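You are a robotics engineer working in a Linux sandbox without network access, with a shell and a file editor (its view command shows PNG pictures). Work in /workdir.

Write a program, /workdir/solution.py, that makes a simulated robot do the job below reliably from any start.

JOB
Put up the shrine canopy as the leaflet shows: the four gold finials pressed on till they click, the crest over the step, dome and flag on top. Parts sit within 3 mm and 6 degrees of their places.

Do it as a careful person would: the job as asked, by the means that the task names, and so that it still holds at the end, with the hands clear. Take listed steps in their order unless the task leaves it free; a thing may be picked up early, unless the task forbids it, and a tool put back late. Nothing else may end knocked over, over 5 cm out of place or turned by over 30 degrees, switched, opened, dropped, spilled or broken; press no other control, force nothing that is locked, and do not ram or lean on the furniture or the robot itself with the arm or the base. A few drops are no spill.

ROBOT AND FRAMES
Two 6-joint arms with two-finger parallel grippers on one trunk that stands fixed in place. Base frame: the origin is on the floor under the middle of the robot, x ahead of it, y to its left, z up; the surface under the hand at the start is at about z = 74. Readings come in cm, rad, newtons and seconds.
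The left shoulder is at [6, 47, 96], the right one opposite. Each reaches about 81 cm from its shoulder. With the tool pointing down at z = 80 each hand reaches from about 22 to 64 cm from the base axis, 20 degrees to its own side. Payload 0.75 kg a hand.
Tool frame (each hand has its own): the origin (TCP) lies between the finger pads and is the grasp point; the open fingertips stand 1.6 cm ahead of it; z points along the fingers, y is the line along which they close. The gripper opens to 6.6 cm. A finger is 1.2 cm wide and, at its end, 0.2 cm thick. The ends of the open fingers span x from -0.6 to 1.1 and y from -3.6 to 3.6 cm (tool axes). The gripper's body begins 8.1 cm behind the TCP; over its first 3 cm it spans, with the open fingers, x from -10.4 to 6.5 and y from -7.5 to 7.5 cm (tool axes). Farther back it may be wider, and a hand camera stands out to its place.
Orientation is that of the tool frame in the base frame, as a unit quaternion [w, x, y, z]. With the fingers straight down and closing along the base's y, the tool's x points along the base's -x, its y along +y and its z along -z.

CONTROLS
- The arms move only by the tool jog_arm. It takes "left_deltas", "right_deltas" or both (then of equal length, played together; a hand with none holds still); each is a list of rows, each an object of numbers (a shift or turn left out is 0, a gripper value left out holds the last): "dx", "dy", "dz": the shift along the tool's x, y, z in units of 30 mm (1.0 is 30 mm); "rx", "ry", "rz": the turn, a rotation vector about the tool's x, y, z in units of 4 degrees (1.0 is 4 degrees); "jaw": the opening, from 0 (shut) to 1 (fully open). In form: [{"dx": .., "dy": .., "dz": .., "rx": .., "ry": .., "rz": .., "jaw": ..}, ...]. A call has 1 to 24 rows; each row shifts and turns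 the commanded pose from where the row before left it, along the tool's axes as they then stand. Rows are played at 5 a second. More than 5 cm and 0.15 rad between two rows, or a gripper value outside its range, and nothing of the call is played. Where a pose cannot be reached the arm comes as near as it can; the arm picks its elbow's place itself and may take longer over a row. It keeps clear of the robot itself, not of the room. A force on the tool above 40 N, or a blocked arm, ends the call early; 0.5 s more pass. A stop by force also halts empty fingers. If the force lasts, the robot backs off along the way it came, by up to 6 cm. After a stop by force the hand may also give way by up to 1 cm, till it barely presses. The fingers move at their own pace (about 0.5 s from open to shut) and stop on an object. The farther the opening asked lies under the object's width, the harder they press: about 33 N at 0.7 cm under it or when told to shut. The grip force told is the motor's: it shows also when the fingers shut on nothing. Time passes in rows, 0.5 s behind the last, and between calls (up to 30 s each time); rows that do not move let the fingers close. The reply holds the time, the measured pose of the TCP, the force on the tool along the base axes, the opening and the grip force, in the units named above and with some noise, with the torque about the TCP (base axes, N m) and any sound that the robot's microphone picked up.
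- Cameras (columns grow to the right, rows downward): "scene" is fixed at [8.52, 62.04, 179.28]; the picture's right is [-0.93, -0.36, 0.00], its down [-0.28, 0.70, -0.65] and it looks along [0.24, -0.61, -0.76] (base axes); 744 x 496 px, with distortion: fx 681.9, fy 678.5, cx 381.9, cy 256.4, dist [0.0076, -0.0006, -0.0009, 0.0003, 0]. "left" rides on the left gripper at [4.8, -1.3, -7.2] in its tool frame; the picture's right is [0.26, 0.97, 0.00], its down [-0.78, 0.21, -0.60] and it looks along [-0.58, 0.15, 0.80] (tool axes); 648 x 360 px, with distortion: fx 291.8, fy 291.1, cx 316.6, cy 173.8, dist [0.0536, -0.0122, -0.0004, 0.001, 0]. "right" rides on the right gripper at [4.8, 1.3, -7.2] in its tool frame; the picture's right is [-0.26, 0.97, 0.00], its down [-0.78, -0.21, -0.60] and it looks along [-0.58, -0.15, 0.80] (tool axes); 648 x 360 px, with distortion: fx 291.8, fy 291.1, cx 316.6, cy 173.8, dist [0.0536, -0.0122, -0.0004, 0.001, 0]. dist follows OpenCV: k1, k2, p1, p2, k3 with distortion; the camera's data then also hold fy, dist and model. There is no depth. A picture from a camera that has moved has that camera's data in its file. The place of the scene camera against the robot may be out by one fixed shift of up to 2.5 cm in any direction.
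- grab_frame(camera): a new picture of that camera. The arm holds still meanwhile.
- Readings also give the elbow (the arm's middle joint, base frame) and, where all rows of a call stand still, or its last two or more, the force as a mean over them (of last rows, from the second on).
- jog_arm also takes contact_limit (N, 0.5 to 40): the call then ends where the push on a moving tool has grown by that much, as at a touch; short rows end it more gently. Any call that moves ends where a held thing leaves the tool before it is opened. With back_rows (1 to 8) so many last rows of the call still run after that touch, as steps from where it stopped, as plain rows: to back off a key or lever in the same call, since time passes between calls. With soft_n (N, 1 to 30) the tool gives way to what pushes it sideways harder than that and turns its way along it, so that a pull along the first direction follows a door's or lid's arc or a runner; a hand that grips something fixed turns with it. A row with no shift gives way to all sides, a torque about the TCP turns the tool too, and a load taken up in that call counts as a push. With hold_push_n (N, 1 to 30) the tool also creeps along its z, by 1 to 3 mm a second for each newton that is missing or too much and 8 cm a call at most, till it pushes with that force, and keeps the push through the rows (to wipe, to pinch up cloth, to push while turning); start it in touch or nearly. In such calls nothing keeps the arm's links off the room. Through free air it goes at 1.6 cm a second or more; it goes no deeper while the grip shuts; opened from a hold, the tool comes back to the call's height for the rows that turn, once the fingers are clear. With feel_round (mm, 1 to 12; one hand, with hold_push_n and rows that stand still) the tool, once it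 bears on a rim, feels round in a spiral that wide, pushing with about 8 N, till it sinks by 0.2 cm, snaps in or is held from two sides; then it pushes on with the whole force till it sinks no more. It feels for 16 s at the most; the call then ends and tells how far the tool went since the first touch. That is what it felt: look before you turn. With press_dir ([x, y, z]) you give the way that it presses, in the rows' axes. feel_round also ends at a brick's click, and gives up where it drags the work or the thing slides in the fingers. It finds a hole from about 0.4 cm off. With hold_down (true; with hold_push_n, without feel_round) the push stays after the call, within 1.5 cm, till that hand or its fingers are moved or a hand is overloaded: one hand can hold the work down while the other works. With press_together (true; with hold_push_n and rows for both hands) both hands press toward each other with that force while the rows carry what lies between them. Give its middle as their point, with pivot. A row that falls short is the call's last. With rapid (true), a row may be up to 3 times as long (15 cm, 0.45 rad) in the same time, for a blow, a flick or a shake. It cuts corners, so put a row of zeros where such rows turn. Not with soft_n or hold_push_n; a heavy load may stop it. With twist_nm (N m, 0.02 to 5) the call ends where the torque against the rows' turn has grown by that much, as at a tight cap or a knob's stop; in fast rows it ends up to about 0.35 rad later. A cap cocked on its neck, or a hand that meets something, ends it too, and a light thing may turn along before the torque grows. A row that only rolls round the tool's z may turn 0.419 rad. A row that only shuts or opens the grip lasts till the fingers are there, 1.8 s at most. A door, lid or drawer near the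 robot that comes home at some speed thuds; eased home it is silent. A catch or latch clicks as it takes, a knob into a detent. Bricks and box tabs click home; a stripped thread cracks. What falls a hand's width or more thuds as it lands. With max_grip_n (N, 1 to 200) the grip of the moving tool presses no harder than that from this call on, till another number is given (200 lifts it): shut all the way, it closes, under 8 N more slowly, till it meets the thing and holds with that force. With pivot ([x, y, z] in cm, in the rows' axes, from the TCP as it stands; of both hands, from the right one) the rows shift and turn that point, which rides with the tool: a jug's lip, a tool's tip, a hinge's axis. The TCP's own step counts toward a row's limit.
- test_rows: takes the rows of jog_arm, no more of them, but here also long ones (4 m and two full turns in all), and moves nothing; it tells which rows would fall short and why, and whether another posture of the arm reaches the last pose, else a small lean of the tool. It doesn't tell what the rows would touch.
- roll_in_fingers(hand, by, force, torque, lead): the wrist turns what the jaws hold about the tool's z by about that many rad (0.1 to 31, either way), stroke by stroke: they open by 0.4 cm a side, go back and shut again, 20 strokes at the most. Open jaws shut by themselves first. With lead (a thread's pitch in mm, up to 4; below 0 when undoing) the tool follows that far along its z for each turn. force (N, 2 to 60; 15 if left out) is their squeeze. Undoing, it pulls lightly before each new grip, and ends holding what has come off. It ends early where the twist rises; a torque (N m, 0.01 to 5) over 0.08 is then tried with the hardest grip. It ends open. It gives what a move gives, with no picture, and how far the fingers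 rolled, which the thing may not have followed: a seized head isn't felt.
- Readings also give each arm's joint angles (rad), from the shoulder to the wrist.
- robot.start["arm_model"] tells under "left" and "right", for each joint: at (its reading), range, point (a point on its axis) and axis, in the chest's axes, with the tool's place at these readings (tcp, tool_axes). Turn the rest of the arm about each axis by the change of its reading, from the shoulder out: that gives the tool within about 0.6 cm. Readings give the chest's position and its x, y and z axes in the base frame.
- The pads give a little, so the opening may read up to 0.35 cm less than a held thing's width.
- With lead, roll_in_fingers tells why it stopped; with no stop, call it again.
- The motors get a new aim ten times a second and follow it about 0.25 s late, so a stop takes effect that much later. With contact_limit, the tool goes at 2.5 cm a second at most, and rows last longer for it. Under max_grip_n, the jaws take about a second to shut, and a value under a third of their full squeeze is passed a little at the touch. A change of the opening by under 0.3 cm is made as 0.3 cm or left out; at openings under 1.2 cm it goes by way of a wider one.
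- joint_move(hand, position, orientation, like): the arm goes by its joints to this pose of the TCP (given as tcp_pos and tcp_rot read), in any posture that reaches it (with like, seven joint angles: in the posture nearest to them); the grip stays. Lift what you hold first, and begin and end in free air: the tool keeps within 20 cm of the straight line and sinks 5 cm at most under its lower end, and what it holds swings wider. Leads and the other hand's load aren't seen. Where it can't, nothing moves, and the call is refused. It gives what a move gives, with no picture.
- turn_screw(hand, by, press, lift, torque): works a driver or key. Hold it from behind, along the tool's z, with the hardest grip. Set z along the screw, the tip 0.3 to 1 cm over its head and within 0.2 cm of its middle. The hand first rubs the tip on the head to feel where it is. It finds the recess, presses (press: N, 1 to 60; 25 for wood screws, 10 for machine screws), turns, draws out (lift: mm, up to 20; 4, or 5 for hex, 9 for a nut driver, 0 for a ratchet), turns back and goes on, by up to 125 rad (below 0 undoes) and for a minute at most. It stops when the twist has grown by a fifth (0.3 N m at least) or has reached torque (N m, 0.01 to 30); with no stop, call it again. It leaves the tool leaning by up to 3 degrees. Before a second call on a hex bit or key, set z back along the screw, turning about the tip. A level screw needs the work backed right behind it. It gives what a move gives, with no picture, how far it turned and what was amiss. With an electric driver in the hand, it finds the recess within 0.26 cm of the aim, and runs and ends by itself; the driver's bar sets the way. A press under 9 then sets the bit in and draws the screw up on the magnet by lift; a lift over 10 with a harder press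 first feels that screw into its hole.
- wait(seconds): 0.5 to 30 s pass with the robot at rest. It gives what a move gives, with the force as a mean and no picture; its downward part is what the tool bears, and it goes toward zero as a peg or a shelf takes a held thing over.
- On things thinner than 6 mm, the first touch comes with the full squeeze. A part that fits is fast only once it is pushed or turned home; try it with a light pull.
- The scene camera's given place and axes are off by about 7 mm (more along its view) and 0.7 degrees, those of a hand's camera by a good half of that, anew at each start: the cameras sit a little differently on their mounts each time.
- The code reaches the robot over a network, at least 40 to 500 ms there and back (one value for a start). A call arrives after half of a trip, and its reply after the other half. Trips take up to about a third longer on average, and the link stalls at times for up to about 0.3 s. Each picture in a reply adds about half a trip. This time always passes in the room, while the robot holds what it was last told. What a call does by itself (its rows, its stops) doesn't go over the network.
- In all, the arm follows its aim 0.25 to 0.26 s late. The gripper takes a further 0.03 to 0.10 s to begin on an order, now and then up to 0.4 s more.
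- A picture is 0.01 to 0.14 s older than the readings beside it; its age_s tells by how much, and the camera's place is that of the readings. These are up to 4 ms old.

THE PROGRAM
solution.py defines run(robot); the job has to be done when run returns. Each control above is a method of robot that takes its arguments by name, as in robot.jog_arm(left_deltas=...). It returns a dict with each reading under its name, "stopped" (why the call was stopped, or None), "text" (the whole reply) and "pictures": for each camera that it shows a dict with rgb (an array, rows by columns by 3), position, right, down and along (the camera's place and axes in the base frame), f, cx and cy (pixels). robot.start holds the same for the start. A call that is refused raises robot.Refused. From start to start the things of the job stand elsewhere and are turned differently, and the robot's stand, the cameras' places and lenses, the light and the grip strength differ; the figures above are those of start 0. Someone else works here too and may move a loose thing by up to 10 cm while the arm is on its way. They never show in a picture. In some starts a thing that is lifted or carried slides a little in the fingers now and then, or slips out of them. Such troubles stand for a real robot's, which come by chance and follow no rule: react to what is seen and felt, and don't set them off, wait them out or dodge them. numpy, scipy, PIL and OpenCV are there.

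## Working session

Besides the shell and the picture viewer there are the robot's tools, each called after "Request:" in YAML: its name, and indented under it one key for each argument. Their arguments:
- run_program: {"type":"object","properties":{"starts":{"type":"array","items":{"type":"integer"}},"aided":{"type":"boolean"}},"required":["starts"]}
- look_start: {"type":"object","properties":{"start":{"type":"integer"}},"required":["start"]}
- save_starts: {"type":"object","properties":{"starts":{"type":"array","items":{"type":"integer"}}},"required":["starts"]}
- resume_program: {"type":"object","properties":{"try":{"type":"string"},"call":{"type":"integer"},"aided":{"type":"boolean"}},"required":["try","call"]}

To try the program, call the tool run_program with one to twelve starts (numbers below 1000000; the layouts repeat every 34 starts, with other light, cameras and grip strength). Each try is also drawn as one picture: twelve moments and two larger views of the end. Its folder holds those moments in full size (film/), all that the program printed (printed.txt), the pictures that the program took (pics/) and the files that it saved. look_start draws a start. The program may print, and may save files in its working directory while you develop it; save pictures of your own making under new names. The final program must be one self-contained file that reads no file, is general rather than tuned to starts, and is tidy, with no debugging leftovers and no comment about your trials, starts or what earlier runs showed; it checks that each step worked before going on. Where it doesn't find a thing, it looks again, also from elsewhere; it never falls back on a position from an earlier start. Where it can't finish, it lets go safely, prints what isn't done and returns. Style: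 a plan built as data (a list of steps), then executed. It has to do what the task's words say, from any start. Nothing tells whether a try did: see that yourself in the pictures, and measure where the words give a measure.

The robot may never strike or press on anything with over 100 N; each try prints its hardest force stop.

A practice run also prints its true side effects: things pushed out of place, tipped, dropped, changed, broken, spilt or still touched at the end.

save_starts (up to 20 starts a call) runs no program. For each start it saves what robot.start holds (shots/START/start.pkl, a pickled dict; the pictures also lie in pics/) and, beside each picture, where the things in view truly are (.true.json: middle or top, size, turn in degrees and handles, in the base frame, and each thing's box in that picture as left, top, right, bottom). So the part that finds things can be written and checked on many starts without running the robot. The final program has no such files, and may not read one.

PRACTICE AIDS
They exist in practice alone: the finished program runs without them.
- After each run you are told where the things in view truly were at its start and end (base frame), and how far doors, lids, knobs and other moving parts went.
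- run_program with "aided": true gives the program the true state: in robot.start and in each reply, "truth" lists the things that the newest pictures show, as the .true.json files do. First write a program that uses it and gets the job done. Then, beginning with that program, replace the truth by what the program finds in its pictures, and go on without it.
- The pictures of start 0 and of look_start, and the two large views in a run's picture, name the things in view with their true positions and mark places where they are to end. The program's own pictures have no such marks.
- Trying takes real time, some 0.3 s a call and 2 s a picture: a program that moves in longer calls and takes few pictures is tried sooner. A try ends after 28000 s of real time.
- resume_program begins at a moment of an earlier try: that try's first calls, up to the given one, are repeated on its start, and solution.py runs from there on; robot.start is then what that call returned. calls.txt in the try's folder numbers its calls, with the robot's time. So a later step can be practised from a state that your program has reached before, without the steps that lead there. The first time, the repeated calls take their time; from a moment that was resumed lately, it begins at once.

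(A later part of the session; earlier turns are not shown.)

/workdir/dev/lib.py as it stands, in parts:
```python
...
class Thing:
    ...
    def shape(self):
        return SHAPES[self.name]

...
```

View /workdir/runs/023_start18/film.png

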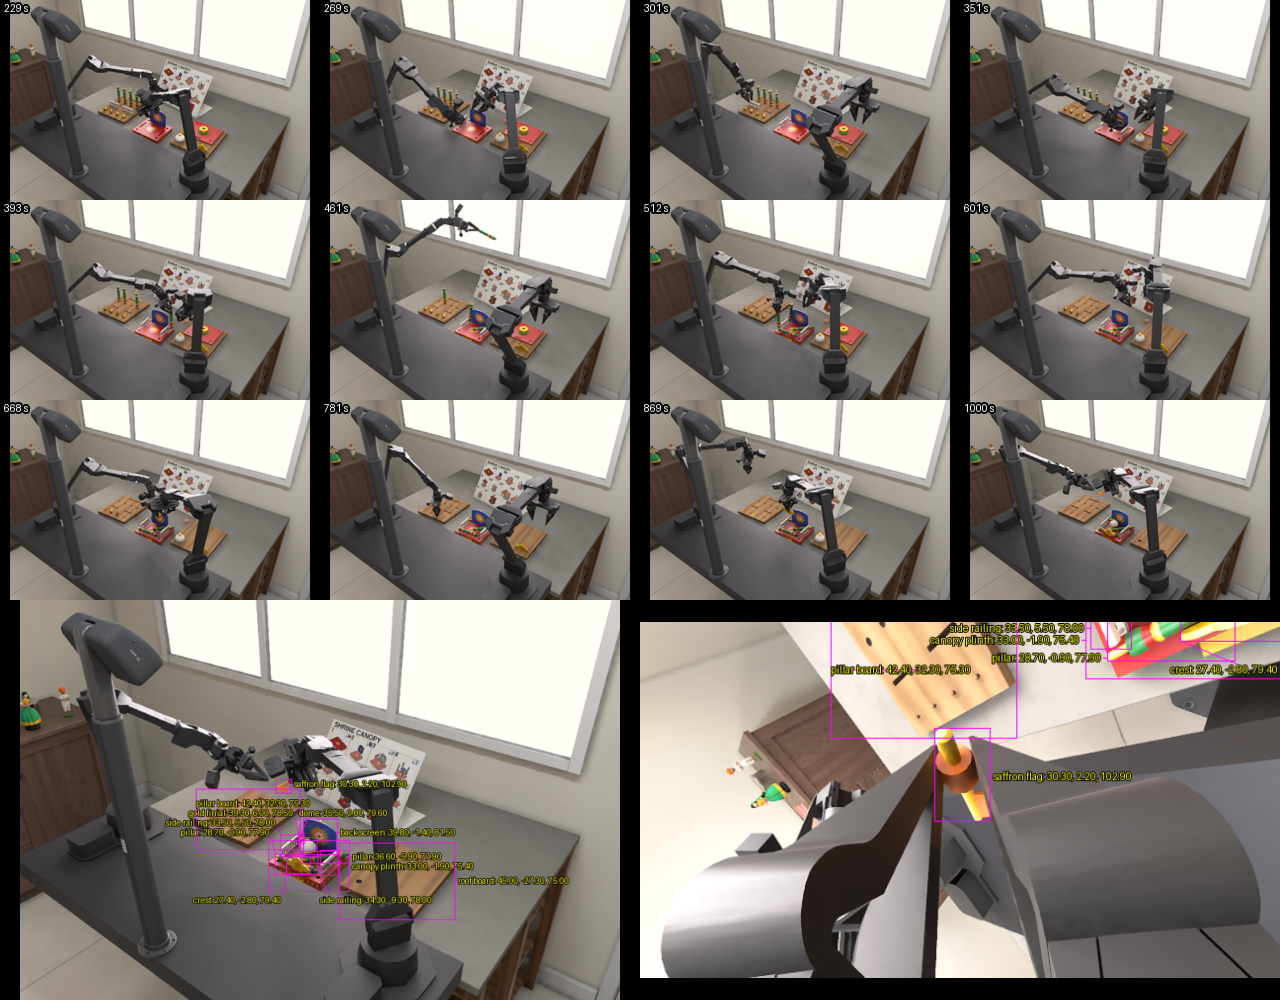

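```bash
cd /workdir
cat dev/crop.py; cat dev/last.py; sed -n 1,200p dev/off.py
```

```text
#!/usr/bin/env python3
"""crop.py out cols size  file:cx:cy:half ... (coords in upright picture)"""
import sys,cv2,numpy as np,os
out,cols,size=sys.argv[1],int(sys.argv[2]),int(sys.argv[3]); ims=[]
for a in sys.argv[4:]:
    f,cx,cy,r=a.split(':'); cx,cy,r=int(cx),int(cy),int(r); im=cv2.imread(f)
    if im.shape[:2]==(360,648): im=im[::-1,::-1]
    im=np.pad(im,((200,200),(200,200),(0,0)))[cy-r+200:cy+r+200,cx-r+200:cx+r+200]
    im=cv2.resize(im,(size,size),interpolation=cv2.INTER_CUBIC); cv2.putText(im,os.path.basename(f)[:-4],(5,18),0,.6,(255,0,255),2); ims.append(im)
while len(ims)%cols: ims.append(np.zeros_like(ims[0]))
cv2.imwrite(out,np.vstack([np.hstack(ims[i:i+cols]) for i in range(0,len(ims),cols)]))
"""last.py run [calls or negative indexes...]: overlays of pictures of a run"""
import sys; sys.path.insert(0,'/workdir/dev')
from off import *
run=glob.glob('/workdir/runs/'+sys.argv[1]+'*')[0]
log,S,F=snaps(run); ims=[]; sc=float(os.environ.get('SC',1.5))
for k in map(int,sys.argv[2:]):
    s=S[k] if k<0 else min(S,key=lambda s:abs(s['call']-k))
    W,v=restore_snap(log,s,F); ims.append(overlay(W,v,sc=sc,robot=bool(os.environ.get('ROBOT')),things=[t for t in W.things if not t.lost],title=str(s['call'])+v.hand))
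sheet(ims,int(os.environ.get('COLS',2)))
"""offline helpers (not part of the solution)"""
import sys,pickle,glob,os,time; sys.path.insert(0,'/workdir/dev')
from lib import *
np.set_printoptions(precision=2,suppress=True,linewidth=200)
def add_truth(W,truth,sig=1.):
    t={}
    for x in truth: t.setdefault(x['name'],x)
    P=lambda x,dy,z:shift(x['centre'][0],x['centre'][1],z)@turn(2,x['yaw']*DEG)@shift(0,dy,0)
    s=spread(.3*sig,.03,.1,1.*sig); put=lambda n,p,s=s:W.put(W.named(n),p,None,s)
    put('plinth',P(t['canopy plinth'],.9,74)); put('parts tray',P(t['back screen'],-11,74)); put('roof tray',P(t['canopy roof'],-5,74))
    d=t.get('dome')
    if d and d['tilt']<5: put('dome',P(d,0,d['foot_top_z'][0]+1.2))
    d=t.get('saffron flag')
    if d and d['tilt']>80: put('flag',P(d,0,d['centre'][2]+.08)@turn(0,d['tilt']*DEG)@shift(-1.35,0,-2.05),spread(.4,.1,5,5))
def pics(run):
    log=pickle.load(open(run+'/log.pkl','rb')); F=sorted(f for f in glob.glob(run+'/pics/*.png') if '/000_' not in f); last=log[0][2]; i=0
    for n,k,rep,*c in log:
        if 'left_tcp_pos' in rep: last=rep
        if n=='grab_frame': yield os.path.basename(F[i])[:-4],k['camera'],last,rep['pictures'][k['camera']]; i+=1
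def view_of(W,h,rep,pic):
    W.read(rep); W.joints[h]=W.refine(h,W.joints[h],camera_pose(pic)@inv(W.lens[h].mount))
    return View(h,W.lens[h],pic['rgb'])
def overlay(W,v,sc=2,robot=False,things=None,title=''):
    things=W.things if things is None else things
    placed=W.in_camera(v.hand,things); im=cv2.resize(np.clip(v.image,0,255).astype(np.uint8)[...,::-1],None,fx=sc,fy=sc,interpolation=cv2.INTER_CUBIC)
    px=lambda p:tuple(np.round(((p+.5)*sc-.5)*16).astype(int))
    if things:
        e=visible_edges(v.lens,placed,len(things))
        if len(e.owners):
            poses=np.array([p for _,p in placed]); rot=poses[e.owners,:3,:3]
            P=np.einsum('nij,nj->ni',rot,e.points)+poses[e.owners,:3,3]; n=edge_normals(v.lens,P,np.einsum('nij,nj->ni',rot,e.tangents)); u=v.lens.project(P)
            o=v.find_edges(u,n,e.sides,np.full(len(u),2.5))
            for a,b in zip(u,o): cv2.circle(im,px(a),int(8*sc),(255,0,255) if not np.isfinite(b) else (255,255,0) if abs(b)<.6 else (255,0,0),-1,cv2.LINE_AA,4)
    if robot:
        for s,p in placed[len(things):]:
            for q in s.pieces:
                P=apply(p,np.vstack([q.lower,q.upper])); k=len(q.lower)
                for i,j in [(i,(i+1)%k) for i in range(k)]+[(k+i,k+(i+1)%k) for i in range(k)]+[(i,k+i) for i in range(k)]:
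                    L=P[i]+np.linspace(0,1,12)[:,None]*(P[j]-P[i]); L=L[L[:,2]>.8]
                    if len(L)>1: cv2.polylines(im,[((v.lens.project(L)+.5)*sc).astype(np.int32)],False,(0,255,0),1)
    im=im[::-1,::-1].copy(); cv2.putText(im,title,(5,18),0,.6,(255,0,255),2); return im
def sheet(ims,cols,out='/workdir/tmp/m1.png'):
    ims=list(ims); H=max(i.shape[0] for i in ims); Wd=max(i.shape[1] for i in ims)
    ims=[np.pad(i,((0,H-i.shape[0]),(0,Wd-i.shape[1]),(0,0))) for i in ims]
    while len(ims)%cols: ims.append(np.zeros_like(ims[0]))
    cv2.imwrite(out,np.vstack([np.hstack(ims[i:i+cols]) for i in range(0,len(ims),cols)]))
def cal18(W):
    W.errors['left'][0]=np.radians([-.2,.5,-.5,-.4,2.2,-2.9]); W.errors['right'][0]=np.radians([.4,.6,-1.1,-1.3,1.5,2.2])
    W.errors['left'][1]=np.r_[-.36,.3,.45,np.radians([-.28,-.05,.17])]; W.errors['right'][1]=np.r_[-.02,-.2,-.44,np.radians([-.22,-.31,-.12])]
    for k in(0,18): W.cov[k:k+12,k:k+12]*=.05
def errs(W): return ' | '.join('%s %s %s'%(np.degrees(e[0]).round(1),e[1,:3].round(2),np.degrees(e[1,3:]).round(1)) for e in W.errors.values())
def snaps(run):
    """(snap, world, view) for each picture of a run with the harness' snapshots"""
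    log=pickle.load(open(run+'/log.pkl','rb')); S=pickle.load(open(run+'/snaps.pkl','rb'))
    F=sorted(f for f in glob.glob(run+'/pics/*.png') if '/000_' not in f)
    calls=[i for i,l in enumerate(log) if l[0]=='grab_frame']
    return log,S,dict(zip(calls,F))
def restore_snap(log,s,F):
    W=World(log[0][2]); W.joints=dict(s['joints']); W.gap=dict(s['gap']); W.errors={h:e.copy() for h,e in s['errors'].items()}; W.measured_at=dict(s['measured_at'])
    for t,(n,p,seen) in zip(W.things,s['things']): W.put(t,p,None,spread(.03,.03,.2,.2))
    return W,View(s['hand'],W.lens[s['hand']],cv2.imread(F[s['call']])[...,::-1].copy())
```

```bash
cd /workdir; python3 - <<'E'
import cv2,glob
import numpy as np
fs=sorted(glob.glob('runs/022*/pics/*right.png'))
im=cv2.rotate(cv2.imread(fs[-1]),cv2.ROTATE_180)
a=cv2.resize(im[55:125,335:415],None,fx=7,fy=7,interpolation=cv2.INTER_CUBIC)
fl=sorted(glob.glob('runs/022*/pics/*left.png'))
ims=[cv2.rotate(cv2.imread(f),cv2.ROTATE_180) for f in fl[-47:-41]]
m=np.vstack([np.hstack(ims[:2]),np.hstack(ims[2:4])])
cv2.imwrite('tmp/m1.png',np.vstack([m,np.pad(a,((0,0),(0,m.shape[1]-a.shape[1]),(0,0)))]))
print(fl[-47:-41])
E
```

```text
['runs/022_start18/pics/582_left.png', 'runs/022_start18/pics/586_left.png', 'runs/022_start18/pics/591_left.png', 'runs/022_start18/pics/596_left.png', 'runs/022_start18/pics/599_left.png', 'runs/022_start18/pics/602_left.png']
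```

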